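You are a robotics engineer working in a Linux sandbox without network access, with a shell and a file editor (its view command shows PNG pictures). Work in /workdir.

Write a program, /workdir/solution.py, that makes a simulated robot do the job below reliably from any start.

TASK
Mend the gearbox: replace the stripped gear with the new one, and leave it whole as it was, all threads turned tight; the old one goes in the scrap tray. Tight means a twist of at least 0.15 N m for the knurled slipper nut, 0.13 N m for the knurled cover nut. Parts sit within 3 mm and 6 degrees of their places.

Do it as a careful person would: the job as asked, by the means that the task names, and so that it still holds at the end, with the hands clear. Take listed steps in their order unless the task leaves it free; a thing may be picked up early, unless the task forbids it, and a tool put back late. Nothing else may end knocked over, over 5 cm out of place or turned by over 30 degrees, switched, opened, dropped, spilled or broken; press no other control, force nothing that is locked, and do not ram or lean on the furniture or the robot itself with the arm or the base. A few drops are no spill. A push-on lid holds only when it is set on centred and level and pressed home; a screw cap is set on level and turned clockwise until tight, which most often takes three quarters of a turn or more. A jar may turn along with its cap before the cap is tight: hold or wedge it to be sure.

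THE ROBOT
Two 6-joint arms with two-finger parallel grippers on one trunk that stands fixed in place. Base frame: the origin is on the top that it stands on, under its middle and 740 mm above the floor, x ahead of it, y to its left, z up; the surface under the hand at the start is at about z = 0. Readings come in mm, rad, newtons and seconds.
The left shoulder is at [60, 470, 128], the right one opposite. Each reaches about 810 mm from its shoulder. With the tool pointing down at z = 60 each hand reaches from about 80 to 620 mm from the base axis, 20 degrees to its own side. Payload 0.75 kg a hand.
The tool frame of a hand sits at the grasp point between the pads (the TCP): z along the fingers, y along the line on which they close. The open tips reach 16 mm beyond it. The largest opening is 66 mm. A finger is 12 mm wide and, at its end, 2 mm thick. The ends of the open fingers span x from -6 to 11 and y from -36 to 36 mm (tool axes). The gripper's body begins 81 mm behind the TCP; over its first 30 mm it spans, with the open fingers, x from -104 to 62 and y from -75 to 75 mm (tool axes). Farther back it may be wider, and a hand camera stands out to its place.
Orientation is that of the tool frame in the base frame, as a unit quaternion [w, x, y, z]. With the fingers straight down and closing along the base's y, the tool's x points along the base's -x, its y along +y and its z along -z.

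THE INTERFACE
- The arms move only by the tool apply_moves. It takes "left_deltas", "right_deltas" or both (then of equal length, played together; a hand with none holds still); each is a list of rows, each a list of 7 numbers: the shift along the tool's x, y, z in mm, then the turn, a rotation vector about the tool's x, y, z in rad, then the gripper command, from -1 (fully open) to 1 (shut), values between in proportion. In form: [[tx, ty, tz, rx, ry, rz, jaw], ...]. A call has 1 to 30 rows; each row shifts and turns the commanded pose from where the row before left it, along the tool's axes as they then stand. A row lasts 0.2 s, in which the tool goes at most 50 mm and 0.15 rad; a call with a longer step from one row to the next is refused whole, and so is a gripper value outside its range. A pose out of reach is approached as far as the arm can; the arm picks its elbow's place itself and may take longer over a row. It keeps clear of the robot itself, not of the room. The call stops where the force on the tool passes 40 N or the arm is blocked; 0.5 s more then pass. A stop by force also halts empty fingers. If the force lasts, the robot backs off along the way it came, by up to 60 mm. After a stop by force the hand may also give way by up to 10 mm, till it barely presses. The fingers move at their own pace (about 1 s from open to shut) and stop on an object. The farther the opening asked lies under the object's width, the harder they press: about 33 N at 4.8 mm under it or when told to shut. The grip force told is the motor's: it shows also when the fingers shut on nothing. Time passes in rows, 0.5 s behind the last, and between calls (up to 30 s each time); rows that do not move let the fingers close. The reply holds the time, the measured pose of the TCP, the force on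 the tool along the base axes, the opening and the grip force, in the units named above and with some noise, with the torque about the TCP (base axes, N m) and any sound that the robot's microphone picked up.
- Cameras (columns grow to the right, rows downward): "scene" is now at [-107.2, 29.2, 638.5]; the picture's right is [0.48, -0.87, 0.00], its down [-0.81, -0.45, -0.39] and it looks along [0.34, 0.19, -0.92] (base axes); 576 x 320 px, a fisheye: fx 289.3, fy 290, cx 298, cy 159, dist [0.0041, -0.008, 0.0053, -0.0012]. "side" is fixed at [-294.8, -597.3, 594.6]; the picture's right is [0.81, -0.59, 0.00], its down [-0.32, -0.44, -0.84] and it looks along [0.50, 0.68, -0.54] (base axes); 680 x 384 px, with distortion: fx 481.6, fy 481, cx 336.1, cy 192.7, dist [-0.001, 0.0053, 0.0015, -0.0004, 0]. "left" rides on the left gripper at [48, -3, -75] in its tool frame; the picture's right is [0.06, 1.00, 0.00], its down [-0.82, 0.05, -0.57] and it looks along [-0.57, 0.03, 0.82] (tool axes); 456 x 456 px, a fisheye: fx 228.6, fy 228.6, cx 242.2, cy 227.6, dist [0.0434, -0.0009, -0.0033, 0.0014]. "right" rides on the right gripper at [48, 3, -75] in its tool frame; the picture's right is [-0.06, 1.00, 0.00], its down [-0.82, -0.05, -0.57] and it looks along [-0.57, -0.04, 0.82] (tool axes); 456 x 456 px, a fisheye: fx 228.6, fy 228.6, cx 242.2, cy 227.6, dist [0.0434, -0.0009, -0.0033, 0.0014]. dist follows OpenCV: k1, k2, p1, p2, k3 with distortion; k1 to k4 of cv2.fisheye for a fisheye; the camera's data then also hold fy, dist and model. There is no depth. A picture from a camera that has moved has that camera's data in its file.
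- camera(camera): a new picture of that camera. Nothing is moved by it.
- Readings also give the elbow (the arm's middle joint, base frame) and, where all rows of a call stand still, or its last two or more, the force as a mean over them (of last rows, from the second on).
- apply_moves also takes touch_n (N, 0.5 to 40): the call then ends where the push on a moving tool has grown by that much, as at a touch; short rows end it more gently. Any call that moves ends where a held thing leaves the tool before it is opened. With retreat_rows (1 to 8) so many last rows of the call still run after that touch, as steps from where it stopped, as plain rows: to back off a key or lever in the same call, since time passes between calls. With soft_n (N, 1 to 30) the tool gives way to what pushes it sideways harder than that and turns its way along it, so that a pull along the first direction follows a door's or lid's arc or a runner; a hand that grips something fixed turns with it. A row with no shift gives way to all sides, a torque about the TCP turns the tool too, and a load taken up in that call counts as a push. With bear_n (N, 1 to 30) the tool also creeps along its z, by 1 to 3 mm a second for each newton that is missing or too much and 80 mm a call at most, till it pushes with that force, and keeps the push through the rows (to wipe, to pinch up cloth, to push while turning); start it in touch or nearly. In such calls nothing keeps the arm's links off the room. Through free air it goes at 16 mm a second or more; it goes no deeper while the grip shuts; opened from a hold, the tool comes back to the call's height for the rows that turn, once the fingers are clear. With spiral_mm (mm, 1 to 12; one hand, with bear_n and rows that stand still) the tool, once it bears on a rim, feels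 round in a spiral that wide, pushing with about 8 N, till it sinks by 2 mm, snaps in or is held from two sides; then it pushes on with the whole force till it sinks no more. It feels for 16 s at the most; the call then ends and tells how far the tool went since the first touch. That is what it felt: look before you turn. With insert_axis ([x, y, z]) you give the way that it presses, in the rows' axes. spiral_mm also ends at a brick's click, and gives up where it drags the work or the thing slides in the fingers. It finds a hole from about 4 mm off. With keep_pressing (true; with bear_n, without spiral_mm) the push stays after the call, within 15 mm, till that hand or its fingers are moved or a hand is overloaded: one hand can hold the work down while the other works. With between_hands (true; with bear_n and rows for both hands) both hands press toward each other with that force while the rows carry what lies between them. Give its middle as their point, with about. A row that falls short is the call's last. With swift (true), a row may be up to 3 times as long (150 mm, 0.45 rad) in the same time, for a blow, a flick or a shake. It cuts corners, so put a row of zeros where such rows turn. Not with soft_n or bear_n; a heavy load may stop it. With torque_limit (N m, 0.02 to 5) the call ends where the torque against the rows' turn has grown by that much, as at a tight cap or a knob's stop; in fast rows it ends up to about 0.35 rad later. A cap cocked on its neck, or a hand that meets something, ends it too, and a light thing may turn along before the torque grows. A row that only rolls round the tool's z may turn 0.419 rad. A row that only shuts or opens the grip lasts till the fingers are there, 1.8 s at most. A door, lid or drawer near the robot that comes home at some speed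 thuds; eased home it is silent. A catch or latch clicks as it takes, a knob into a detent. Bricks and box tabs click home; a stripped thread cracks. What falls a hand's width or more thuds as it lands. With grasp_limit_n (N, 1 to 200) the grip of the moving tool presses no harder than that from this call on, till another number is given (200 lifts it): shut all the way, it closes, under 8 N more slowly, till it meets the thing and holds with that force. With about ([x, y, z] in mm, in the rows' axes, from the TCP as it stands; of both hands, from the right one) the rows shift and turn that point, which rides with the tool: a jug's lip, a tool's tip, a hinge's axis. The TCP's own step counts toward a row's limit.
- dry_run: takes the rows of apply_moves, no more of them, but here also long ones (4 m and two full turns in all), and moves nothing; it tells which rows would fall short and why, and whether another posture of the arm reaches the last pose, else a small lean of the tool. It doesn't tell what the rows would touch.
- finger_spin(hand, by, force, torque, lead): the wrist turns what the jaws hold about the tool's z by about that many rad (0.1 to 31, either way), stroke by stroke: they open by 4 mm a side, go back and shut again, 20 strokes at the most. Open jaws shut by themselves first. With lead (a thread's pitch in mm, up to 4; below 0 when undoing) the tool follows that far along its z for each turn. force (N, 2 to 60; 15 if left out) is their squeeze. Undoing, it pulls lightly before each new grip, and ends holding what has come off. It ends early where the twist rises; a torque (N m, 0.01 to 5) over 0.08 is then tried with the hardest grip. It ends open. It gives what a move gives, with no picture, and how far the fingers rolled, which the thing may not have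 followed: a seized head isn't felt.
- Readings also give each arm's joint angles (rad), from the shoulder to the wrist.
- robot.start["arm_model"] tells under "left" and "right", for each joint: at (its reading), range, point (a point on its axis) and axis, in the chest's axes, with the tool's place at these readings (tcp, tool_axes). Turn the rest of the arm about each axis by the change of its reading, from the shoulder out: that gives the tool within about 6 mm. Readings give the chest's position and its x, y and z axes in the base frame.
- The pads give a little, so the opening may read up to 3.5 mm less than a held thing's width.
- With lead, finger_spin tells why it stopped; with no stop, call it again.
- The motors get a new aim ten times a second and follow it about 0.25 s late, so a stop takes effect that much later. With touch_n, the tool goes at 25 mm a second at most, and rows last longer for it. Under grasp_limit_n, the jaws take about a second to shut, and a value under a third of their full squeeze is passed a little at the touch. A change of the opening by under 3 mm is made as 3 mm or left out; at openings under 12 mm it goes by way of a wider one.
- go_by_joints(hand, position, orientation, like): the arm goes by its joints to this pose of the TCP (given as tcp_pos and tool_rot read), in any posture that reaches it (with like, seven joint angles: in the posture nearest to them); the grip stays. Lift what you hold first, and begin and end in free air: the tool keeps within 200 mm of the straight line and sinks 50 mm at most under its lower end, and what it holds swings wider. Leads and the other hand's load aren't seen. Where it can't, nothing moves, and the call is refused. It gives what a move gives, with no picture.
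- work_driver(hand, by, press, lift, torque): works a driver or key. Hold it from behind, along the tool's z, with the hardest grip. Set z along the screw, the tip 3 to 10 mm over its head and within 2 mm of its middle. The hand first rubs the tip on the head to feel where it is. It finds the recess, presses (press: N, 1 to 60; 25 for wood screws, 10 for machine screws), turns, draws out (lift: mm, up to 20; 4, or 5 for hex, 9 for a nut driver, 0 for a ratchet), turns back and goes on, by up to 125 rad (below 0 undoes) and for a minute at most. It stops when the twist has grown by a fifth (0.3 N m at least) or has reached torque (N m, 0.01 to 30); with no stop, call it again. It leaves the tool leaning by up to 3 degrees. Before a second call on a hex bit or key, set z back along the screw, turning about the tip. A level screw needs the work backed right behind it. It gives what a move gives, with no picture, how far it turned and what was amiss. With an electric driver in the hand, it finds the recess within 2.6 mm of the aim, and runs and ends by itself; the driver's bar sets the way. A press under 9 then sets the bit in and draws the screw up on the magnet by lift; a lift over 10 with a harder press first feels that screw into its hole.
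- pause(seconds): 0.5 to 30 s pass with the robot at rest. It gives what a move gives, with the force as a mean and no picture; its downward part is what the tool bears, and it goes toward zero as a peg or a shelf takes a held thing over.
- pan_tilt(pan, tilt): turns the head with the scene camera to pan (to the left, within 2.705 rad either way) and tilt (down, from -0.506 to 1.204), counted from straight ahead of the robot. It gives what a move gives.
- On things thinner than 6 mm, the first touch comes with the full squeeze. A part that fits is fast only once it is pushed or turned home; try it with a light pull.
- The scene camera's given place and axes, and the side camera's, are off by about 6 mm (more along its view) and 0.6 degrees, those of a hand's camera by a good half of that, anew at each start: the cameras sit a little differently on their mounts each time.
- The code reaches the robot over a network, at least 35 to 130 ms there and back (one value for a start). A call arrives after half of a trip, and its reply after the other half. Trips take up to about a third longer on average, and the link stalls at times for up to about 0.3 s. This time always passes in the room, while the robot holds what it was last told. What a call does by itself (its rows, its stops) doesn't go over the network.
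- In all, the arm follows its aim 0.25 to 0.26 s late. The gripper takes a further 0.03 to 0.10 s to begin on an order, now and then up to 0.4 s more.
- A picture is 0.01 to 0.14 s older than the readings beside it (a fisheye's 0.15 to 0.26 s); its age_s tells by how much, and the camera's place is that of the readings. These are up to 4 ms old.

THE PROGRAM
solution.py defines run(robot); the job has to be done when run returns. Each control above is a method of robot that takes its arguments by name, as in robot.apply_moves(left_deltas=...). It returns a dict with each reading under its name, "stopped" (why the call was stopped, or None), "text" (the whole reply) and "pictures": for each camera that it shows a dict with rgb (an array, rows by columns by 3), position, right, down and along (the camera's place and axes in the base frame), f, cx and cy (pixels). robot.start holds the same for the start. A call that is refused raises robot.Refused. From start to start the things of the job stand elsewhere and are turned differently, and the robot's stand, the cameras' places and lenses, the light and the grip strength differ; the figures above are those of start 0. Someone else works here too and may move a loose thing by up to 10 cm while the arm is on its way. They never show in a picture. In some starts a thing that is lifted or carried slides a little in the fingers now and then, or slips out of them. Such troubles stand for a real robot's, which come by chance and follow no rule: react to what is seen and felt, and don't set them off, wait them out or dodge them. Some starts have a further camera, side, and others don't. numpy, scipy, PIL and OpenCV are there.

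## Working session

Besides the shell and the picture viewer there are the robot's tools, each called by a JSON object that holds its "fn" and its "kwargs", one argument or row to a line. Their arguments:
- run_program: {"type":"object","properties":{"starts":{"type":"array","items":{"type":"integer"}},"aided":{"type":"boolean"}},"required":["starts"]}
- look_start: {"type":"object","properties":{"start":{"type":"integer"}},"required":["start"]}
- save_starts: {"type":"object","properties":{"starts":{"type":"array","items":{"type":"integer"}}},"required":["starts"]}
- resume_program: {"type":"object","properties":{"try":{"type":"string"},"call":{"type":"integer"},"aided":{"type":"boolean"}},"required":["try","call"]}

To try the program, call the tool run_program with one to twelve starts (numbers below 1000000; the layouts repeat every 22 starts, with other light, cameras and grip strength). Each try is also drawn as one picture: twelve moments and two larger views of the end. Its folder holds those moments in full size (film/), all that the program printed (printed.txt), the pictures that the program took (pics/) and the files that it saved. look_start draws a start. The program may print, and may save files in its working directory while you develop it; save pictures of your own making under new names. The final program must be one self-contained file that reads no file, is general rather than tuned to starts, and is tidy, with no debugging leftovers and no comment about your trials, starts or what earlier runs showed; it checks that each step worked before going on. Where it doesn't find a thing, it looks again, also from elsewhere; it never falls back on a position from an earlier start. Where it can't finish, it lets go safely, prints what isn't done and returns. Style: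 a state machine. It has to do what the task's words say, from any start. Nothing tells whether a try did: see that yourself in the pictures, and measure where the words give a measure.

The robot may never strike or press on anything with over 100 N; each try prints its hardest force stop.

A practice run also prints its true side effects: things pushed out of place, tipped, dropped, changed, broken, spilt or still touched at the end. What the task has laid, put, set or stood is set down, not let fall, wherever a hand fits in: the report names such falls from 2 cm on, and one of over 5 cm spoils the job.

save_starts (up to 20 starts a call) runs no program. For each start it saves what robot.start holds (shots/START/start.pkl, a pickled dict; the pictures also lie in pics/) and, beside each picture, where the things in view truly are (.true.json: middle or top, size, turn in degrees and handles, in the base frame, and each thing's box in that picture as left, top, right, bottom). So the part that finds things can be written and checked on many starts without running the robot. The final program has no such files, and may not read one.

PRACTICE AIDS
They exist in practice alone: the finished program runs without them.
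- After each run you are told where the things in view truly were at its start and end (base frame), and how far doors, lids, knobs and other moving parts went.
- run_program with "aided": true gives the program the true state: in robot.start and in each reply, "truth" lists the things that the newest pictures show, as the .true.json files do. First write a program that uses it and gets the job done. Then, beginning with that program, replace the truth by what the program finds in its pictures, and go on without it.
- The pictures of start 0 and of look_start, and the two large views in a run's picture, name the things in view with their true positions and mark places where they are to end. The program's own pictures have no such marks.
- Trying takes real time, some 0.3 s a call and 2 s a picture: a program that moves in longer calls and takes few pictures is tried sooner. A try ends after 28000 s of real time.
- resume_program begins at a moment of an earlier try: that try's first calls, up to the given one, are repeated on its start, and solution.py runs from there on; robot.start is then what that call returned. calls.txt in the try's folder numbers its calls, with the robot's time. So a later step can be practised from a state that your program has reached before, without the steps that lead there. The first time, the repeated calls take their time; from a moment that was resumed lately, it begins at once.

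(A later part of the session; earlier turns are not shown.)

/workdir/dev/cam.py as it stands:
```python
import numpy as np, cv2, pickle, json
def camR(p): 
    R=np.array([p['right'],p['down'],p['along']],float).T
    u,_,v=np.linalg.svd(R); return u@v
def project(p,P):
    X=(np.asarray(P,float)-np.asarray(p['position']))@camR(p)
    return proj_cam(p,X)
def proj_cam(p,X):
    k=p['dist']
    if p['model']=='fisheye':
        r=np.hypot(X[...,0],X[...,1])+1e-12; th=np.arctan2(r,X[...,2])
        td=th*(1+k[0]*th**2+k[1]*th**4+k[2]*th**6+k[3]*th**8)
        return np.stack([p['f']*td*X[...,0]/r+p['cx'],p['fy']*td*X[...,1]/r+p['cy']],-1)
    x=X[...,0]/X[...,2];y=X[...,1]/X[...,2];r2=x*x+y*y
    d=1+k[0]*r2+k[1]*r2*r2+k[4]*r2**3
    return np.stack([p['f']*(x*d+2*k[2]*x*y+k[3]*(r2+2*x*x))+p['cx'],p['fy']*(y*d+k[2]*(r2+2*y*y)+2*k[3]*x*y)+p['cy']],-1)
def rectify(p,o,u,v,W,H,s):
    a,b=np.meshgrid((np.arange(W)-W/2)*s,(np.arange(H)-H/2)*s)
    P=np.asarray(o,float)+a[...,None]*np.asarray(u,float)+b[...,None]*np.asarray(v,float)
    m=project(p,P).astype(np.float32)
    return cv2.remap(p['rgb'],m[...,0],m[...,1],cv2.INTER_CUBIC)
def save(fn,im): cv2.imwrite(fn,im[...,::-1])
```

View /tmp/s.png

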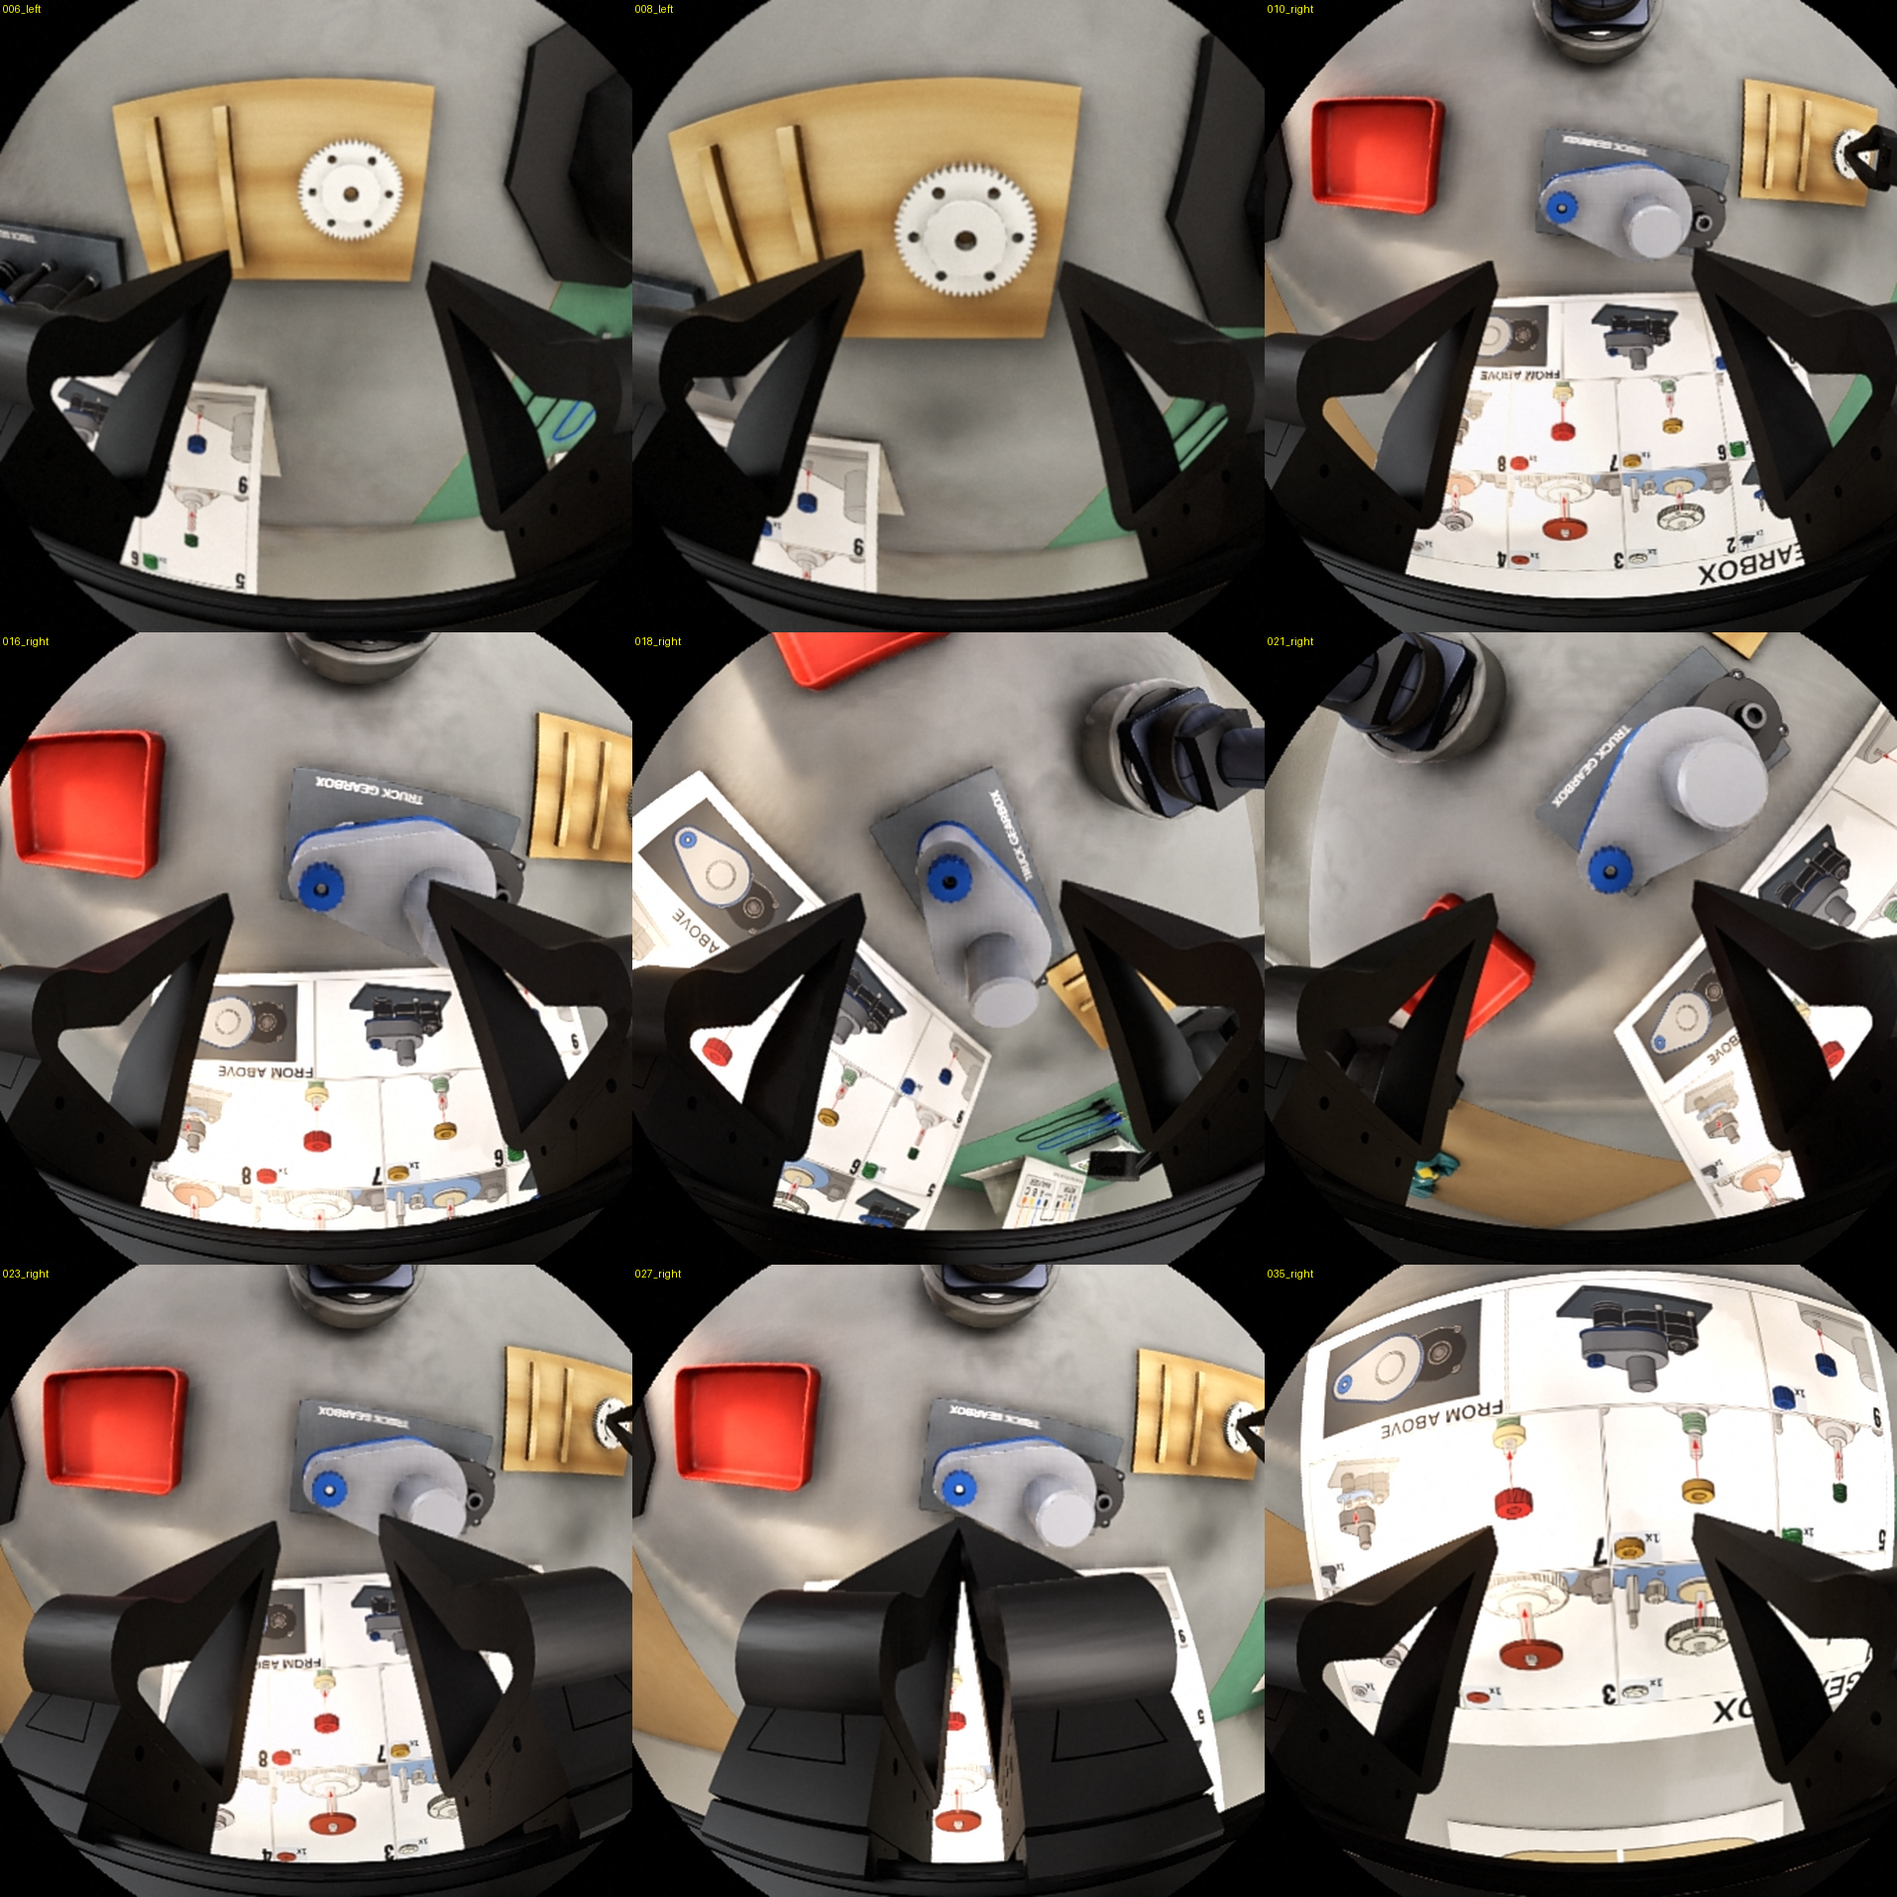

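```bash
cd /workdir; cat > dev/ov1.py <<'E'
import sys; sys.path.insert(0,'/workdir/dev')
from cam import *
L=pickle.load(open('runs/003_start0/log.pkl','rb'))
def rz(a): a=np.radians(a); return np.array([[np.cos(a),-np.sin(a),0],[np.sin(a),np.cos(a),0],[0,0,1]])
def rect(c,s,yaw,z):
    P=np.array([[-1,-1],[1,-1],[1,1],[-1,1],[-1,-1]])*np.array(s)/2
    Q=np.concatenate([np.linspace(P[i],P[i+1],20) for i in range(4)])
    return np.c_[Q,np.full(len(Q),z)]@rz(yaw).T+[c[0],c[1],0]
def circ(c,r,z):
    a=np.linspace(0,2*np.pi,40); return np.c_[c[0]+r*np.cos(a),c[1]+r*np.sin(a),np.full(40,z)]
C=[rect((175,26),(174,100),-102,6),rect((115,227),(180,120),-89,6),rect((100,-227),(150,110),-106,28),circ((163,-32),10,112),circ((114,275),28,14),circ((174.5,23.5),16,138)]
ims=[]
for n,k,r in L:
    if n=='camera' and k['camera']!='scene':
        p=r['pictures'][k['camera']]; S=2
        im=cv2.resize(p['rgb'],None,fx=S,fy=S,interpolation=cv2.INTER_CUBIC)
        for c in C: cv2.polylines(im,[((project(p,c)+.5)*S*16).astype(np.int32)],False,(0,255,0),1,cv2.LINE_AA,4)
        ims.append(im[:600])
save('/tmp/s.png',np.vstack([np.hstack([ims[i],ims[j]]) for i,j in [(1,3),(4,5),(6,7)]]))
E
python3 dev/ov1.py
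```

```text
(no output)
```

View /tmp/s.png

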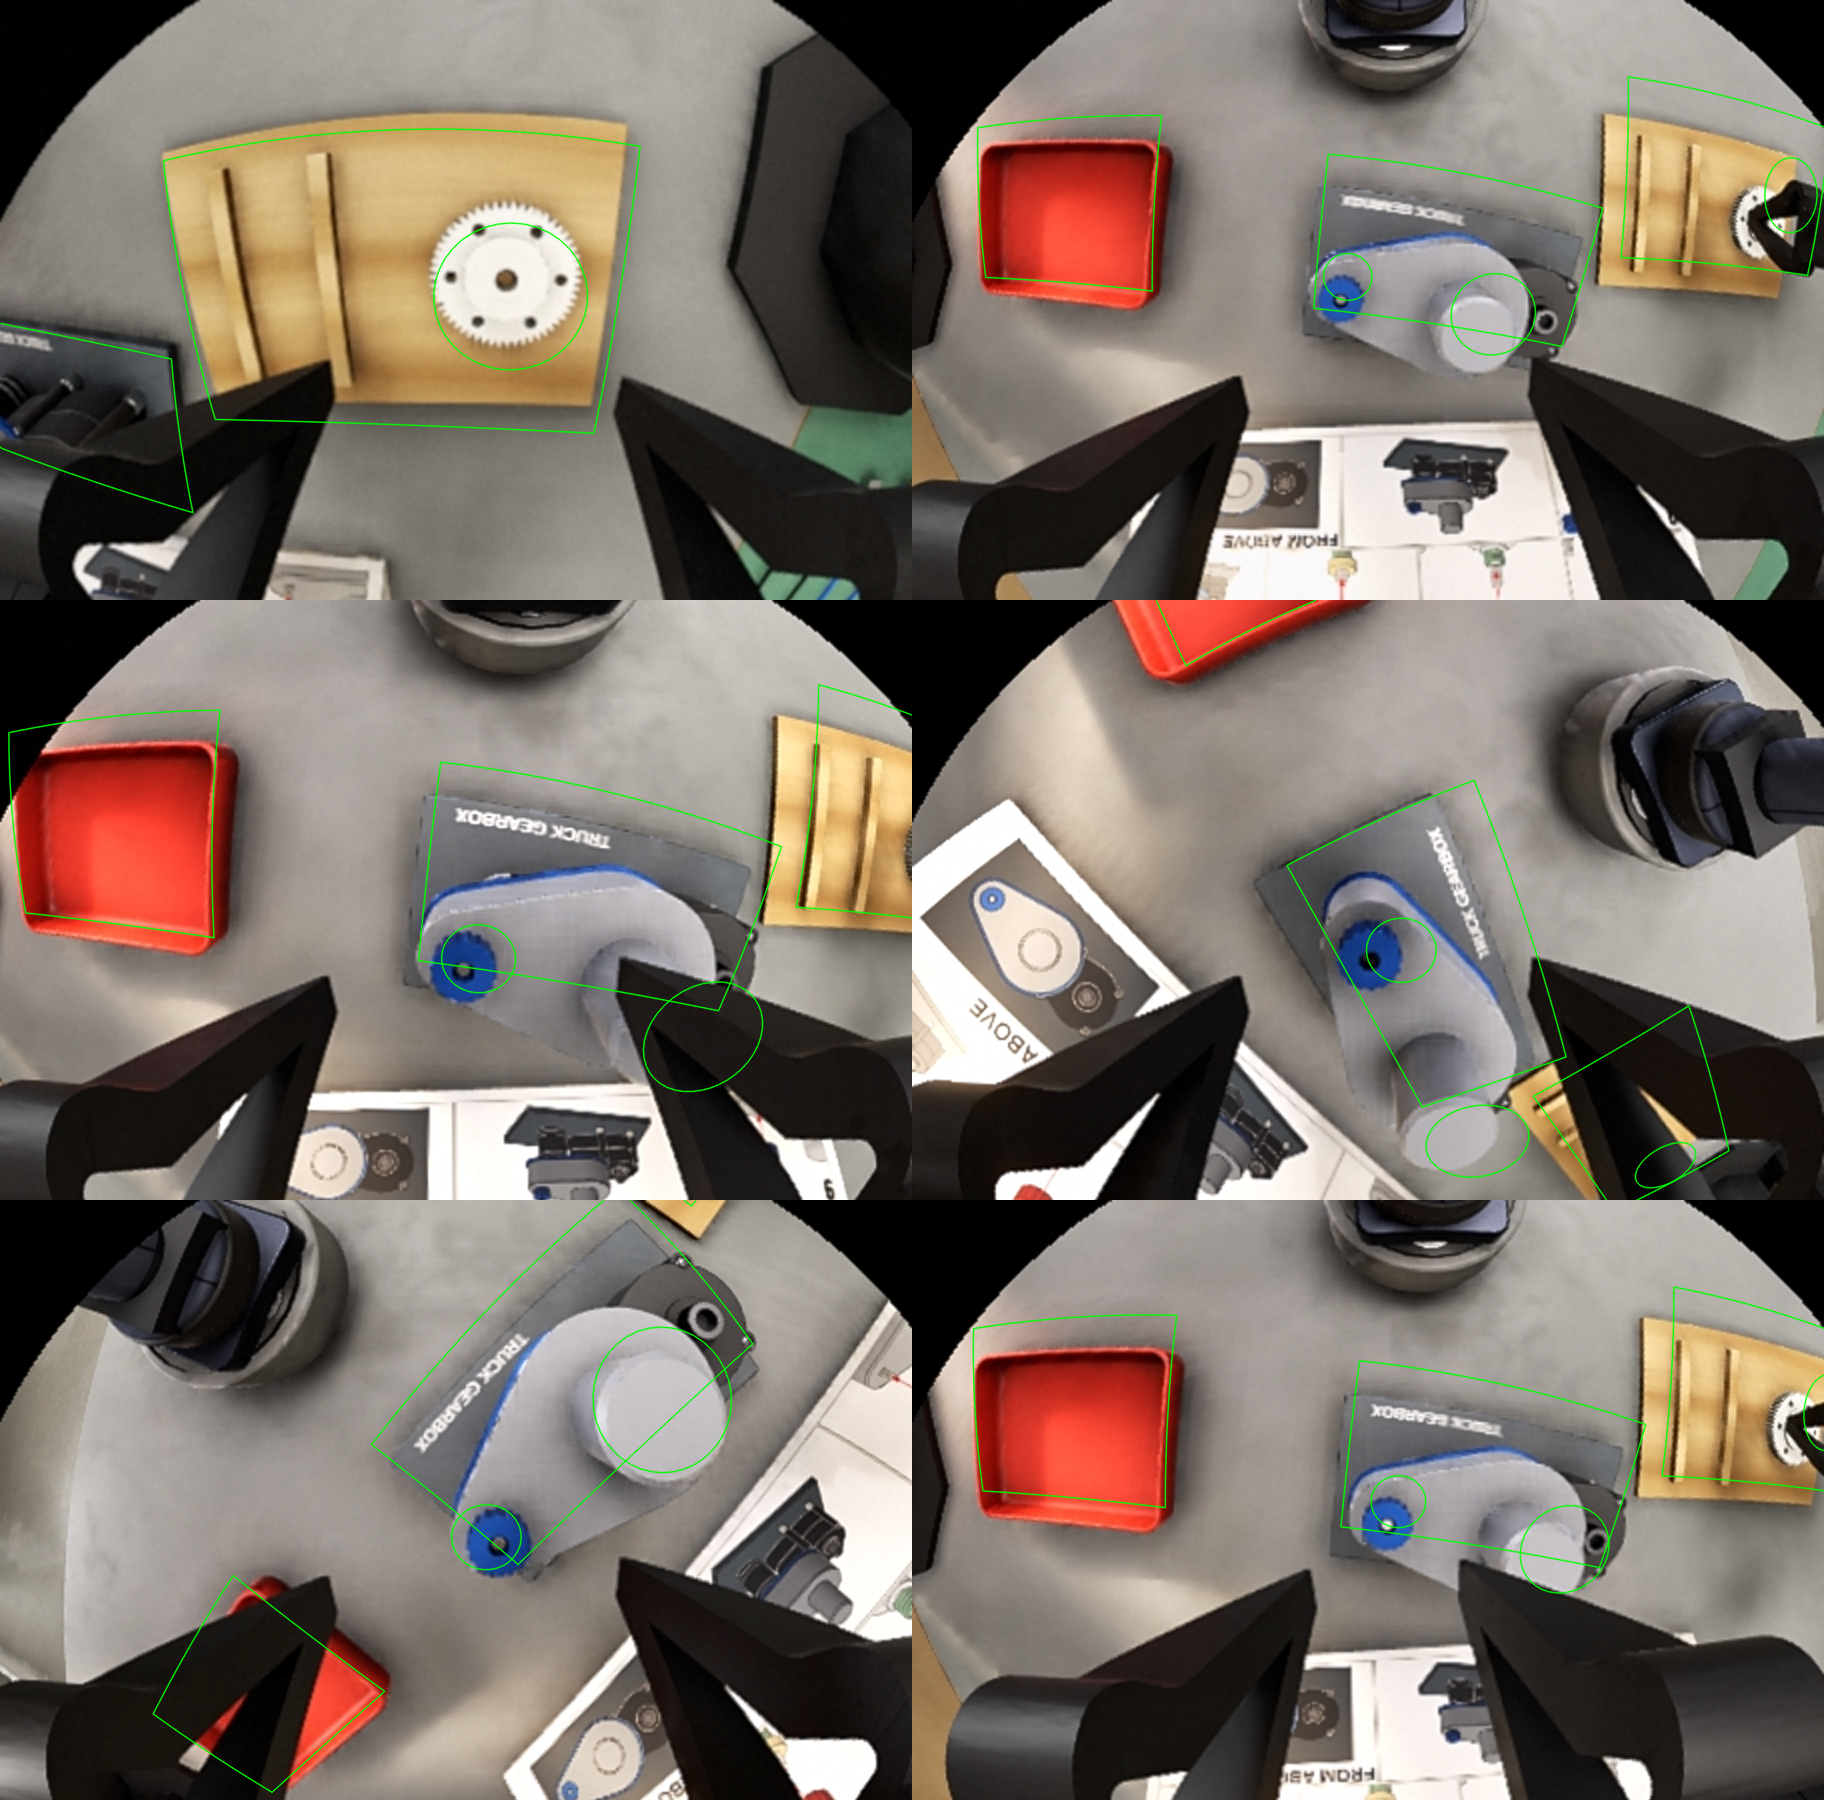

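```bash
cd /workdir; cat > solution.py <<'E'
import numpy as np, pickle, time, os
from scipy.spatial.transform import Rotation as Ro
LOG=[]
def pose(r,h):
    q=r[h+'_tool_rot']; return np.array(r[h+'_tcp_pos'],float),Ro.from_quat([q[1],q[2],q[3],q[0]]).as_matrix()
def down(yaw): return Ro.from_euler('z',yaw).as_matrix()@np.diag([-1.,1,-1])
def run(robot):
    st={'r':robot.start}; LOG.append(('start',{},robot.start))
    T={t['name']:t for t in robot.start['truth'] if 'centre' in t}
    cmd={h:list(pose(robot.start,h)) for h in ('left','right')}
    rng=np.random.default_rng(1)
    def call(n,**k):
        r=getattr(robot,n)(**k)
        if r.get('stopped'): print(n,r['stopped'],r['text'])
        LOG.append((n,k,r))
        if 'left_tcp_pos' in r: st['r']=r
        return r
    def go(h,p,R,jaw=-1,still=2):
        p0,R0=cmd[h]
        d=np.array(p)-p0; rv=Ro.from_matrix(R0.T@R).as_rotvec()
        n=int(max(1,np.ceil(np.linalg.norm(d)/35),np.ceil(np.linalg.norm(rv)/0.14)))
        rows=[];Rc=R0
        for i in range(n):
            rows.append(list(Rc.T@d/n)+list(rv/n)+[jaw]); Rc=Rc@Ro.from_rotvec(rv/n).as_matrix()
        rows+=[[0]*6+[jaw]]*still
        r=call('apply_moves',**{h+'_deltas':[[float(x) for x in w] for w in rows]})
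        cmd[h]=[np.array(p,float),R]
        return r
    G=np.array(T['gearbox case']['centre']); B=np.array(T['ribbed board']['centre']); Y=np.array(T['scrap tray']['centre'])
    flip=B[1]<0
    for h in ('left','right'):
        go(h,cmd[h][0]+[0,0,20],cmd[h][1])
    for h in ('left','right'):
        s=1 if h=='left' else -1
        O=B if B[1]*s>0 else Y
        go(h,[O[0],O[1],230],down(0))
    for h in ('left','right'):
        s=1 if h=='left' else -1
        O=B if B[1]*s>0 else Y
        for i in range(22):
            if i<9: p=[O[0]+rng.uniform(-30,30),O[1]+rng.uniform(-50,30)*s,rng.uniform(70,190)]
            else: p=[G[0]+rng.uniform(-30,30),G[1]+rng.uniform(10,70)*s,rng.uniform(175,195)]
            if i==9: go(h,[cmd[h][0][0],cmd[h][0][1],200],cmd[h][1])
            yaw=rng.uniform(-0.3,0.3) if flip else -s*rng.uniform(-0.5,1.0)
            R=Ro.from_rotvec([rng.normal()*.06,rng.normal()*.06,0]).as_matrix()@down(yaw)
            go(h,p,R); call('camera',camera=h)
        if h=='right':
            p=np.array([G[0],G[1]+60*s,190.]); R=down(0)
            go(h,p,R)
            for ax in range(3):
                for stp in [3]*5+[-3]*8+[3]*3:
                    p=p+np.eye(3)[ax]*stp; go(h,p,R)
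        go(h,[cmd[h][0][0],cmd[h][0][1],200],down(0))
        go(h,[O[0],O[1],230],down(0))
    pickle.dump(LOG,open('log.pkl','wb'))
E
```

```text
(no output)
```

{"fn": "run_program", "kwargs": {
  "starts": [0,18,13],
  "aided": true
}}

```text
start 0: the program ran to its end; ended at 156 s after 147 calls; force stops 0; side effects: none; picture: runs/004_start0/film.png
truly, at the start (base frame, mm): gearbox case middle [175.0, 26.0, 65.0], turned -102.0 degrees; new gear middle [114.0, 275.0, 12.0], turned -89.0 degrees; clutch cover middle [170.0, 5.0, 102.0], turned -102.0 degrees; knurled cover nut middle [163.0, -32.0, 105.0], turned -102.0 degrees; scrap tray top [100.0, -227.0, 4.0], turned -106.0 degrees; leaflet middle [379.0, 0.0, 133.0], turned -91.0 degrees; ribbed board middle [115.0, 227.0, 7.0], turned -89.0 degrees; scrap tray middle [100.0, -227.0, 14.0], turned -106.0 degrees; sensor plug middle [234.0, 485.0, 6.0], turned 90.0 degrees; sensor lead middle [338.0, 506.0, 3.0]
truly, at the end (base frame, mm): gearbox case middle [175.0, 26.0, 65.0], turned -102.0 degrees; new gear middle [114.0, 275.0, 12.0], turned -89.0 degrees; clutch cover middle [170.0, 5.0, 102.0], turned -102.0 degrees; knurled cover nut middle [163.0, -32.0, 105.0], turned -102.0 degrees; scrap tray top [100.0, -227.0, 4.0], turned -106.0 degrees; ribbed board middle [115.0, 227.0, 7.0], turned -89.0 degrees; scrap tray middle [100.0, -227.0, 14.0], turned -106.0 degrees; leaflet middle [379.0, 0.0, 133.0], turned -91.0 degrees; sensor plug middle [234.0, 485.0, 6.0], turned 90.0 degrees; sensor plug middle [234.0, 527.0, 6.0], turned 90.0 degrees; sensor lead middle [338.0, 506.0, 3.0]; blue phase plug middle [232.0, 571.0, 6.0], turned 90.0 degrees

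start 18: the program ran to its end; ended at 157 s after 147 calls; force stops 0; side effects: none; picture: runs/004_start18/film.png
truly, at the start (base frame, mm): gearbox case middle [168.0, 18.0, 65.0], turned -63.0 degrees; new gear middle [182.0, 316.0, 12.0], turned -87.0 degrees; clutch cover middle [178.0, -1.0, 102.0], turned -63.0 degrees; knurled cover nut middle [195.0, -34.0, 105.0], turned -63.0 degrees; scrap tray top [165.0, -236.0, 4.0], turned -101.0 degrees; leaflet middle [419.0, 81.0, 133.0], turned -92.0 degrees; scrap tray middle [165.0, -236.0, 14.0], turned -101.0 degrees; ribbed board middle [184.0, 268.0, 7.0], turned -87.0 degrees
truly, at the end (base frame, mm): gearbox case middle [168.0, 18.0, 65.0], turned -63.0 degrees; new gear middle [182.0, 316.0, 12.0], turned -87.0 degrees; clutch cover middle [178.0, -1.0, 102.0], turned -63.0 degrees; knurled cover nut middle [195.0, -34.0, 105.0], turned -63.0 degrees; scrap tray top [165.0, -236.0, 4.0], turned -101.0 degrees; ribbed board middle [184.0, 268.0, 7.0], turned -87.0 degrees; scrap tray middle [165.0, -236.0, 14.0], turned -101.0 degrees; sensor plug middle [285.0, 535.0, 6.0], turned 90.0 degrees; sensor plug middle [285.0, 577.0, 6.0], turned 90.0 degrees; leaflet middle [419.0, 81.0, 133.0], turned -92.0 degrees; sensor lead middle [388.0, 556.0, 3.0]; blue phase plug middle [282.0, 621.0, 6.0], turned 90.0 degrees; blue phase plug middle [282.0, 663.0, 6.0], turned 90.0 degrees; blue phase lead middle [388.0, 642.0, 3.0]

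start 13: the program ran to its end; ended at 139 s after 147 calls; force stops 0; side effects: none; picture: runs/004_start13/film.png
truly, at the start (base frame, mm): gearbox case middle [427.0, -59.0, 65.0], turned 117.0 degrees; new gear middle [411.0, -364.0, 12.0], turned 95.0 degrees; clutch cover middle [417.0, -39.0, 102.0], turned 117.0 degrees; knurled cover nut middle [401.0, -6.0, 105.0], turned 117.0 degrees; scrap tray top [436.0, 178.0, 4.0], turned 120.0 degrees; leaflet middle [176.0, -67.0, 133.0], turned 94.0 degrees; scrap tray middle [436.0, 178.0, 14.0], turned 120.0 degrees; ribbed board middle [406.0, -316.0, 7.0], turned 95.0 degrees
truly, at the end (base frame, mm): gearbox case middle [427.0, -59.0, 65.0], turned 117.0 degrees; new gear middle [411.0, -364.0, 12.0], turned 95.0 degrees; clutch cover middle [417.0, -39.0, 102.0], turned 117.0 degrees; knurled cover nut middle [401.0, -6.0, 105.0], turned 117.0 degrees; scrap tray top [436.0, 178.0, 4.0], turned 120.0 degrees; ribbed board middle [406.0, -316.0, 7.0], turned 95.0 degrees; scrap tray middle [436.0, 178.0, 14.0], turned 120.0 degrees; leaflet middle [176.0, -67.0, 133.0], turned 94.0 degrees; sensor plug middle [265.0, -585.0, 6.0], turned -90.0 degrees; sensor plug middle [265.0, -627.0, 6.0], turned -90.0 degrees; blue phase plug middle [268.0, -671.0, 6.0], turned -90.0 degrees; sensor lead middle [161.0, -606.0, 3.0]
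```

```bash
cd /workdir; ls -la --time-style=full-iso runs/*/log.pkl runs/*/solution.py
```

```text
-rw-r--r-- 1 agent agent  8155272 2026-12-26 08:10:07.915801875 +0000 runs/003_start0/log.pkl
-rw-r--r-- 1 agent agent     2434 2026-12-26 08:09:15.925287217 +0000 runs/003_start0/solution.py
-rw-r--r-- 1 agent agent 30561365 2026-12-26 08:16:32.363818091 +0000 runs/004_start0/log.pkl
-rw-r--r-- 1 agent agent     2574 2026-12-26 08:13:04.749417095 +0000 runs/004_start0/solution.py
-rw-r--r-- 1 agent agent 30515878 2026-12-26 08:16:12.227817241 +0000 runs/004_start13/log.pkl
-rw-r--r-- 1 agent agent     2574 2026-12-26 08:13:01.630179403 +0000 runs/004_start13/solution.py
-rw-r--r-- 1 agent agent 30592748 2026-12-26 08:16:24.697158648 +0000 runs/004_start18/log.pkl
-rw-r--r-- 1 agent agent     2574 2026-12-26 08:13:01.720693618 +0000 runs/004_start18/solution.py
```

```bash
cd /workdir; cat > dev/kin.py <<'E'
import numpy as np
from scipy.spatial.transform import Rotation as Ro
IDX=[0,1,3,4,5,6]
def rot(v): return Ro.from_rotvec(v).as_matrix()
def rv(R): return Ro.from_matrix(R).as_rotvec()
def pose(r,h):
    q=r[h+'_tool_rot']; return np.array(r[h+'_tcp_pos'],float),Ro.from_quat([q[1],q[2],q[3],q[0]]).as_matrix()
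class Kin:
    def __init__(s,st,h):
        m=st['arm_model'][h]; s.h=h
        s.at=np.array(m['at'])[IDX]; s.ax=np.array(m['axis'])[IDX]; s.ax/=np.linalg.norm(s.ax,axis=1)[:,None]
        s.pt=np.array(m['point'])[IDX]+[0,0,128]; s.tcp=np.array(m['tcp'])+[0,0,128]
        u,_,v=np.linalg.svd(np.array(m['tool_axes']).T); s.R=u@v
    def fk(s,q,full=False):
        R=np.eye(3);t=np.zeros(3);A=[];P=[]
        for a,p,d in zip(s.ax,s.pt,q-s.at):
            A.append(R@a);P.append(R@p+t)
            r=rot(a*d); t=t+R@(p-r@p); R=R@r
        p=R@s.tcp+t;A=np.array(A);P=np.array(P)
        J=np.vstack([np.cross(A,p-P).T,A.T])
        return (p,R@s.R,J,P,A) if full else (p,R@s.R,J)
    def ik(s,p,R,q):
        q=q.copy()
        for i in range(30):
            p1,R1,J=s.fk(q); e=np.r_[p-p1,rv(R@R1.T)]
            dq=np.linalg.lstsq(J,e,rcond=None)[0]; q+=dq*min(1,.3/np.abs(dq).max())
            if np.abs(dq).max()<1e-7:break
        return q
    def q(s,r):
        q0=np.array(r[s.h+'_joint angles'])[IDX]; p,R=pose(r,s.h)
        p1,R1,J=s.fk(q0)
        W=np.r_[[1/.12]*3,[1/.001]*3]
        A=np.vstack([J*W[:,None],np.eye(6)/.0006]); b=np.r_[np.r_[p-p1,rv(R@R1.T)]*W,np.zeros(6)]
        return q0+np.linalg.lstsq(A,b,rcond=None)[0]
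E
cat > dev/fr1.py <<'E'
import sys; sys.path.insert(0,'/workdir/dev')
from kin import *; import pickle
np.set_printoptions(linewidth=200,suppress=True,precision=1)
L=pickle.load(open(sys.argv[1]+'/log.pkl','rb')); st=L[0][2]
for h in ('right',):
    K=Kin(st,h); pc,Rc=pose(st,h); 
    print(pc, rv(Rc@np.diag([-1,1,-1]))*57.3)
    for n,k,r in L:
        if n=='apply_moves' and h+'_deltas' in k:
            for w in k[h+'_deltas']: pc=pc+Rc@np.array(w[:3]); Rc=Rc@rot(w[3:6])
            q0=np.array(r[h+'_joint angles'])[IDX]; q=K.q(r); p,R,J=K.fk(q0); pr,Rr=pose(r,h)
            qc=K.ik(pc,Rc,q)
            J[:3]/=1000; tau=J.T@np.r_[r[h+'_force'],r[h+'_torque']]
            print(pc,'fkerr',p-pr,'dp',pr-pc,'q-qc',(q-qc)*1000,'tau',np.round(tau*100).astype(int))
E
python3 dev/fr1.py runs/004_start0
```

```text
[ 326.2 -134.5  242.7] [-0.7  0.5  0.3]
[ 326.2 -134.5  262.7] fkerr [-0.3 -0.1  0.5] dp [-1.4 -1.6  1. ] q-qc [ 0.1 -9.5 10.3  0.6 -2.5  1. ] tau [ 75  90 292  34 184   0]
[ 100. -227.  230.] fkerr [ 0.1 -0.1 -0. ] dp [21.2  9.1  2.7] q-qc [-72.2  47.6 -49.1  -3.8   8.  -71.9] tau [ -22    0 -217  -12 -110   -2]
[ 116.5 -240.3  161.1] fkerr [-0.  -0.1  0.2] dp [21.6  9.6  4.1] q-qc [-74.1  39.5 -47.   -4.5  -5.6 -73.8] tau [ -23  -25 -106  -15  -23    6]
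[ 100.  -183.2  128.6] fkerr [-0.1 -0.5 -0.6] dp [ 30.9 -26.1  21.5] q-qc [ -97.5  -79.     3.7  -41.    88.9 -405.6] tau [-18  54 247 -18 148  -4]
[ 117.1 -200.6  162.3] fkerr [ 0.3 -0.1  0.2] dp [ 33.6 -17.   18.1] q-qc [-123.2  -44.4  -20.8  -15.9   55.  -440.8] tau [ 14 107  60   8 -63   2]
[  94.1 -200.6  171.6] fkerr [-0.1 -0.  -0.2] dp [ 36.  -22.5  21.3] q-qc [-171.5  -59.   -25.2   31.    89.7 -498.9] tau [  -2  -30 -267  -10 -137    0]
[  93.5 -195.6  170.9] fkerr [0.1 0.3 0.4] dp [ 34.4 -28.3  20.9] q-qc [-122.3 -171.8   86.1  -31.5  -47.7 -232.9] tau [-26  34 205 -11  81   2]
[ 111.6 -218.7  107.1] fkerr [-0.2 -0.2 -0.2] dp [ 40.2 -15.7  21.2] q-qc [-190.4 -109.4   24.6   30.2  -12.  -328.8] tau [ -11  -13 -203  -11 -101   -5]
[ 129.3 -237.7  113.2] fkerr [0.1 0.3 0. ] dp [ 40.7 -14.3  17.7] q-qc [-203.6  -95.1   20.6   35.5  -37.3 -340.7] tau [  3   7 -79  12 -80   5]
[ 100.2 -178.3  129.2] fkerr [ 0.2 -0.   0.2] dp [ 36.7 -28.6  21.3] q-qc [-143.  -182.7  106.4   -3.1  -65.1 -211.9] tau [-42  34 211  -7  91   6]
[  96.6 -193.7  178.6] fkerr [ 0.5  0.  -0.1] dp [ 36.6 -32.8  15.5] q-qc [-169.5 -136.2   72.1   -2.7   -6.5 -261.6] tau [  1  87  63 -17 -52  -2]
[  96.6 -193.7  200. ] fkerr [0.1 0.2 0.5] dp [ 37.8 -35.1  15. ] q-qc [-177.2 -138.1   73.8   -2.6   -6.4 -267. ] tau [ 19  77  48   3 -51  -2]
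[195.9 -20.3 191.1] fkerr [-0.4 -0.1  0.2] dp [ 23.5 -28.6  44.7] q-qc [ -71.6 -164.7  105.1    8.8  -61.9 -141.5] tau [ 20 118 334  20 203   1]
[146.6 -10.8 182.4] fkerr [ 0.3 -0.2  0.5] dp [ 29.3 -30.1  38.6] q-qc [ -84.6 -157.   106.2   20.2  -48.7 -200.1] tau [  23    4 -297    5 -224    0]
[178.7  -7.3 190.8] fkerr [-0.6  0.1 -0.5] dp [ 27.8 -30.7  46.5] q-qc [ -97.5 -127.7   44.7   43.7   15.6 -209.5] tau [ 68  76 297  -7 186   2]
[181.1  -1.3 190.7] fkerr [-0.4 -0.  -0.2] dp [ 28.6 -28.5  47.3] q-qc [ -80.3 -138.5   64.9    9.2  -12.7 -192.9] tau [-21 131 327 -16 215   0]
[177.4 -30.4 185.6] fkerr [ 0.3 -0.3  0.4] dp [ 31.8 -26.2  36.4] q-qc [ -98.4 -123.3   61.    29.4  -29.2 -207.5] tau [  -2  -14 -336    5 -242    0]
[185.5 -18.2 178.2] fkerr [ 0.   0.1 -0.3] dp [ 28.2 -27.8  44.7] q-qc [ -87.8 -138.7   63.4   24.7  -21.6 -202.9] tau [ 22  59 259  -2 170   1]
[153.6 -27.  180.5] fkerr [-0.2  0.   0.5] dp [ 31.4 -27.4  37.3] q-qc [ -89.8 -138.8   80.2   14.8  -35.9 -208.1] tau [  14    0 -313    9 -249   -4]
[156.5 -16.2 184. ] fkerr [0.  0.2 0.5] dp [ 28.3 -30.4  41.5] q-qc [ -89.  -148.3   83.8   25.1  -25.6 -202.9] tau [ 28  97 219  -1 108   2]
[185.3 -34.7 193.8] fkerr [ 0.3  0.1 -0.1] dp [ 30.2 -28.3  43.6] q-qc [ -89.1 -130.6   49.7    8.9  -14.5 -213. ] tau [-13  80 301 -12 188  -3]
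[150.6 -20.  180.2] fkerr [-0.2  0.2 -0.3] dp [ 30.8 -27.8  37.6] q-qc [ -91.8 -143.8   86.5   27.2  -41.8 -202.8] tau [   1    1 -302   -7 -219    1]
[189.5 -23.  187.1] fkerr [-0.   0.  -0.1] dp [ 28.8 -27.3  44.5] q-qc [ -89.6 -130.8   51.2   23.8  -15.9 -207.7] tau [  2 105 303 -15 184   1]
[154.4  -7.1 175.4] fkerr [-0.3 -0.3  0.5] dp [ 30.3 -26.3  36.4] q-qc [ -90.2 -130.3   76.8   30.7  -28.5 -209.2] tau [ -11  -18 -314    1 -230   -2]
[172.8 -37.1 181.3] fkerr [ 0.4 -0.1  0.2] dp [ 32.5 -26.1  36.2] q-qc [ -94.2 -115.1   48.9   11.9  -12.2 -213.1] tau [-29 186 189 -30  31  -3]
[175. -34. 190.] fkerr [-0.1  0.1 -0.1] dp [ 33.1 -25.8  35.8] q-qc [-100.1 -112.5   46.4   25.2  -15.9 -210.8] tau [   2   29 -242   13 -189    3]
[178. -34. 190.] fkerr [ 0.3 -0.3 -0.5] dp [ 30.9 -25.9  36.2] q-qc [ -95.7 -115.7   50.1   25.4  -17.5 -212.9] tau [ 10  67 -80  14 -94  -1]
[181. -34. 190.] fkerr [-0.  -0.4 -0.4] dp [ 30.7 -26.7  36.1] q-qc [ -95.9 -118.3   54.4   25.5  -19.3 -212.1] tau [  0 139 152  -1  39   2]
[184. -34. 190.] fkerr [-0.2  0.4 -0.3] dp [ 30.4 -27.1  39.5] q-qc [ -95.3 -122.    48.9   25.   -16.  -210.9] tau [  8  92 174   1  75   1]
[187. -34. 190.] fkerr [ 0.   0.2 -0.5] dp [ 30.3 -27.2  42.1] q-qc [ -95.3 -125.1   45.4   24.9  -14.7 -211.3] tau [ -5  48 165  -5 101   2]
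[190. -34. 190.] fkerr [ 0.1 -0.2 -0.4] dp [ 30.5 -26.9  43.5] q-qc [ -95.7 -125.    40.9   25.5  -13.1 -210.4] tau [  1  83 319  -8 194   0]
[187. -34. 190.] fkerr [ 0.1 -0.2 -0.3] dp [ 33.5 -26.9  43.4] q-qc [-102.  -121.7   36.1   25.5  -11.5 -216.7] tau [  55  -97 -138   23  -49   -1]
[184. -34. 190.] fkerr [-0.1  0.  -0.5] dp [ 32.8 -26.2  42.1] q-qc [ -99.9 -119.    36.4   25.3  -11.3 -215.7] tau [ -23  -69 -195   -9 -104   -2]
[181. -34. 190.] fkerr [-0.1 -0.6  0.3] dp [ 33.3 -26.1  39.3] q-qc [-100.9 -116.1   40.7   25.1  -12.7 -217.1] tau [ -10  -65 -260    2 -157   -1]
[178. -34. 190.] fkerr [ 0.6 -0.1  0.3] dp [ 33.4 -26.1  37.8] q-qc [-101.5 -114.    42.2   25.6  -13.2 -218.3] tau [   0  -78 -314   10 -192    2]
[175. -34. 190.] fkerr [0.1 0.1 0.2] dp [ 33.8 -26.   37.1] q-qc [-101.7 -112.3   41.7   24.9  -11.9 -217.9] tau [  15  -28 -315   16 -224    1]
[172. -34. 190.] fkerr [ 0.1 -0.3  0.5] dp [ 33.3 -26.2  36.9] q-qc [-101.  -114.5   45.3   25.4  -12.4 -217.8] tau [  -1   12 -313    9 -238   -2]
[169. -34. 190.] fkerr [ 0.5  0.2 -0.3] dp [ 33.2 -26.3  36. ] q-qc [-100.1 -114.6   48.2   23.6  -14.5 -216.7] tau [ -23  -32 -325    3 -223   -1]
[166. -34. 190.] fkerr [ 0.5 -0.3  0.4] dp [ 33.3 -27.7  36.3] q-qc [-101.4 -121.4   56.3   23.5  -16.8 -217.4] tau [ -37   16 -282  -11 -215   -4]
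[169. -34. 190.] fkerr [ 0.4 -0.2  0.2] dp [ 30.4 -27.8  36.5] q-qc [ -95.1 -124.5   60.2   23.5  -18.2 -211. ] tau [ 37  75 -10  24 -50   5]
[172. -34. 190.] fkerr [ 0.3 -0.4 -0.3] dp [ 30.5 -28.   37.9] q-qc [ -95.6 -127.5   60.5   23.5  -19.7 -211.5] tau [ -2 129 178  -1  54   0]
[175. -34. 190.] fkerr [ 0.  -0.4 -0.2] dp [ 30.8 -28.6  39.4] q-qc [ -96.6 -130.3   59.8   23.4  -19.3 -212.2] tau [ -3 128 213  -8  83   0]
[175. -31. 190.] fkerr [-0.1 -0.3 -0. ] dp [ 31.6 -29.9  44.2] q-qc [ -98.5 -140.8   60.3   23.2  -19.6 -213.9] tau [-35  70 299 -23 185   0]
[175. -28. 190.] fkerr [ 0.6  0.1 -0.3] dp [ 31.1 -30.3  43.5] q-qc [ -97.5 -141.9   65.6   23.5  -22.5 -214.1] tau [ -4  82 298  -6 178  -2]
[175. -25. 190.] fkerr [0.1 0.2 0.2] dp [ 30.3 -30.5  43.8] q-qc [ -94.9 -144.2   68.9   23.5  -23.4 -210.1] tau [ -3  58 270  -1 169  -1]
[175. -22. 190.] fkerr [ 0.5 -0.2 -0.3] dp [ 29.9 -30.4  45. ] q-qc [ -93.5 -144.7   67.3   23.5  -20.7 -208.7] tau [ 25  62 286  10 186   1]
[175. -19. 190.] fkerr [ 0.2  0.  -0.3] dp [ 30.7 -29.7  45.7] q-qc [ -93.8 -142.3   63.    23.4  -19.8 -208.5] tau [ 10 105 309   6 181   0]
[175. -22. 190.] fkerr [ 0.   0.  -0.2] dp [ 30.6 -27.5  44. ] q-qc [ -92.4 -130.8   50.5   23.   -13.9 -206.9] tau [   8  -99 -222   11 -110    2]
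[175. -25. 190.] fkerr [-0.2  0.2 -0.6] dp [ 30.3 -26.2  39.4] q-qc [ -91.3 -120.1   49.1   22.8  -13.5 -207. ] tau [  -5   -8 -279    4 -205    1]
[175. -28. 190.] fkerr [-0.1 -0.2 -0.3] dp [ 30.  -25.9  37.8] q-qc [ -91.2 -117.4   49.    22.9  -13.3 -207.3] tau [ -28  -21 -256   -5 -180    3]
[175. -31. 190.] fkerr [ 0.  -0.2 -0.2] dp [ 30.5 -25.   36.5] q-qc [ -92.3 -113.3   46.4   23.   -14.7 -208.6] tau [ -26  -15 -316   -4 -227    4]
[175. -34. 190.] fkerr [ 0.4  0.3 -0. ] dp [ 30.8 -25.8  36.3] q-qc [ -94.4 -114.7   48.    23.2  -15.1 -210.9] tau [ -13  -34 -331    1 -228    5]
[175. -37. 190.] fkerr [-0.  -0.   0.5] dp [ 31.4 -25.8  36.2] q-qc [ -96.2 -113.9   45.7   23.   -13.5 -212.3] tau [  39   31 -306   17 -242   -1]
[175. -40. 190.] fkerr [-0.  -0.1  0.3] dp [ 32.1 -25.7  36.7] q-qc [ -98.2 -113.3   42.4   23.   -12.2 -215.1] tau [   5    4 -314    1 -233   -1]
[175. -43. 190.] fkerr [ 0.5 -0.2  0.7] dp [ 31.8 -25.8  35.7] q-qc [ -98.7 -111.3   41.4   23.2  -10.2 -216.1] tau [  -6   20 -265   -4 -201    1]
[175. -40. 190.] fkerr [ 0.4 -0.2  0.5] dp [ 31.9 -28.8  35.9] q-qc [-100.6 -122.    56.8   23.1  -15.2 -217.9] tau [-24  98  15 -19 -42  -1]
[175. -37. 190.] fkerr [ 0.1 -0.1  0. ] dp [ 32.  -29.9  39.9] q-qc [-101.  -133.6   61.3   23.3  -19.6 -217.3] tau [-23  51 187 -16 100   1]
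[175. -34. 190.] fkerr [ 0.2 -0.  -0.1] dp [ 30.6 -30.2  42.7] q-qc [ -97.6 -140.6   63.4   23.4  -20.8 -213.9] tau [ 24  86 289   7 162   0]
[175. -34. 193.] fkerr [-0.  -0.3 -0.7] dp [ 31.  -29.6  43. ] q-qc [ -97.8 -138.8   60.3   23.3  -21.  -213.9] tau [  5 106 302   1 166  -2]
[175. -34. 196.] fkerr [ 0.1 -0.1 -0.8] dp [ 30.7 -30.2  43.7] q-qc [ -97.6 -139.1   58.4   23.1  -17.6 -214.3] tau [-14  86 282  -9 158   4]
[175. -34. 199.] fkerr [ 0.1 -0.  -0.1] dp [ 30.8 -29.9  42.9] q-qc [ -97.5 -137.4   58.4   23.1  -19.5 -214.2] tau [ 18 138 302   2 149  -3]
[175. -34. 202.] fkerr [ 0.  -0.   0.5] dp [ 30.7 -30.4  40.8] q-qc [ -97.8 -136.8   64.2   23.3  -22.8 -214.3] tau [  8  76 266  -3 155  -4]
[175. -34. 205.] fkerr [-0.  -0.2  0.3] dp [ 30.7 -30.5  42.2] q-qc [ -97.8 -137.4   60.4   23.1  -20.3 -214.2] tau [ 42 105 278  13 148  -1]
[175. -34. 202.] fkerr [-0.   0.   0.3] dp [ 30.8 -30.3  45.2] q-qc [ -97.8 -137.    50.1   23.   -11.6 -214.2] tau [  -1 -104  -16   -4   63    0]
[175. -34. 199.] fkerr [-0.  -0.4 -0. ] dp [ 31.  -29.4  45.3] q-qc [ -97.6 -137.    49.9   23.1  -14.4 -214.2] tau [ -11 -134 -174   -2  -49   -3]
[175. -34. 196.] fkerr [-0.1  0.   0.5] dp [ 31.1 -29.7  44.7] q-qc [ -98.  -136.6   50.8   23.3  -13.1 -214.4] tau [ -28  -97 -153  -13  -52   -1]
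[175. -34. 193.] fkerr [ 0.  -0.3 -0.1] dp [ 31.2 -28.8  45.7] q-qc [ -97.5 -137.    48.8   23.   -14.  -214.3] tau [ -27 -101 -123  -10  -27    1]
[175. -34. 190.] fkerr [-0.  -0.1  0.6] dp [ 31.5 -28.4  45. ] q-qc [ -97.9 -136.4   49.9   23.2  -16.1 -213.9] tau [ -10 -154 -173    1  -38    0]
[175. -34. 187.] fkerr [ 0.  -0.1  0.5] dp [ 31.5 -28.2  45.5] q-qc [ -97.7 -136.7   49.    23.1  -14.9 -213.9] tau [ -50 -106 -133  -20  -33    0]
[175. -34. 184.] fkerr [ 0.   0.1 -0.4] dp [ 31.7 -27.9  46.4] q-qc [ -97.9 -136.6   46.    23.4  -13.2 -214. ] tau [  -5 -141 -121    3   -2    1]
[175. -34. 181.] fkerr [ 0.  -0.2  0.2] dp [ 32.  -26.8  47.4] q-qc [ -97.7 -135.9   41.8   23.2  -12.8 -214. ] tau [  26 -172 -138   14   -1   -1]
[175. -34. 184.] fkerr [-0.1 -0.6 -0.3] dp [ 31.9 -27.1  44.2] q-qc [ -97.7 -135.5   52.1   23.2  -20.9 -214. ] tau [ 27 -11  97  11  67   2]
[175. -34. 187.] fkerr [0.2 0.5 0.4] dp [ 31.3 -29.   41.6] q-qc [ -97.8 -135.5   59.8   23.   -21.2 -214. ] tau [ -3 135 282  -4 132   3]
[175. -34. 190.] fkerr [-0.1 -0.3 -0.8] dp [ 31.3 -28.9  40.4] q-qc [ -97.8 -134.3   62.4   23.1  -23.5 -214. ] tau [-10  71 237  -7 129   0]
[175. -34. 200.] fkerr [ 0.2  0.2 -0.3] dp [ 31.  -29.3  42.5] q-qc [ -97.5 -134.    55.    23.1  -18.7 -214.2] tau [ 12  35 254  -2 167   0]
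[ 100. -227.  230.] fkerr [-0.3  0.3 -0.2] dp [ 56.  -37.1  23. ] q-qc [-308.3 -125.    21.9   40.6    5.  -423.9] tau [   9  -16 -215    9 -147    1]
```

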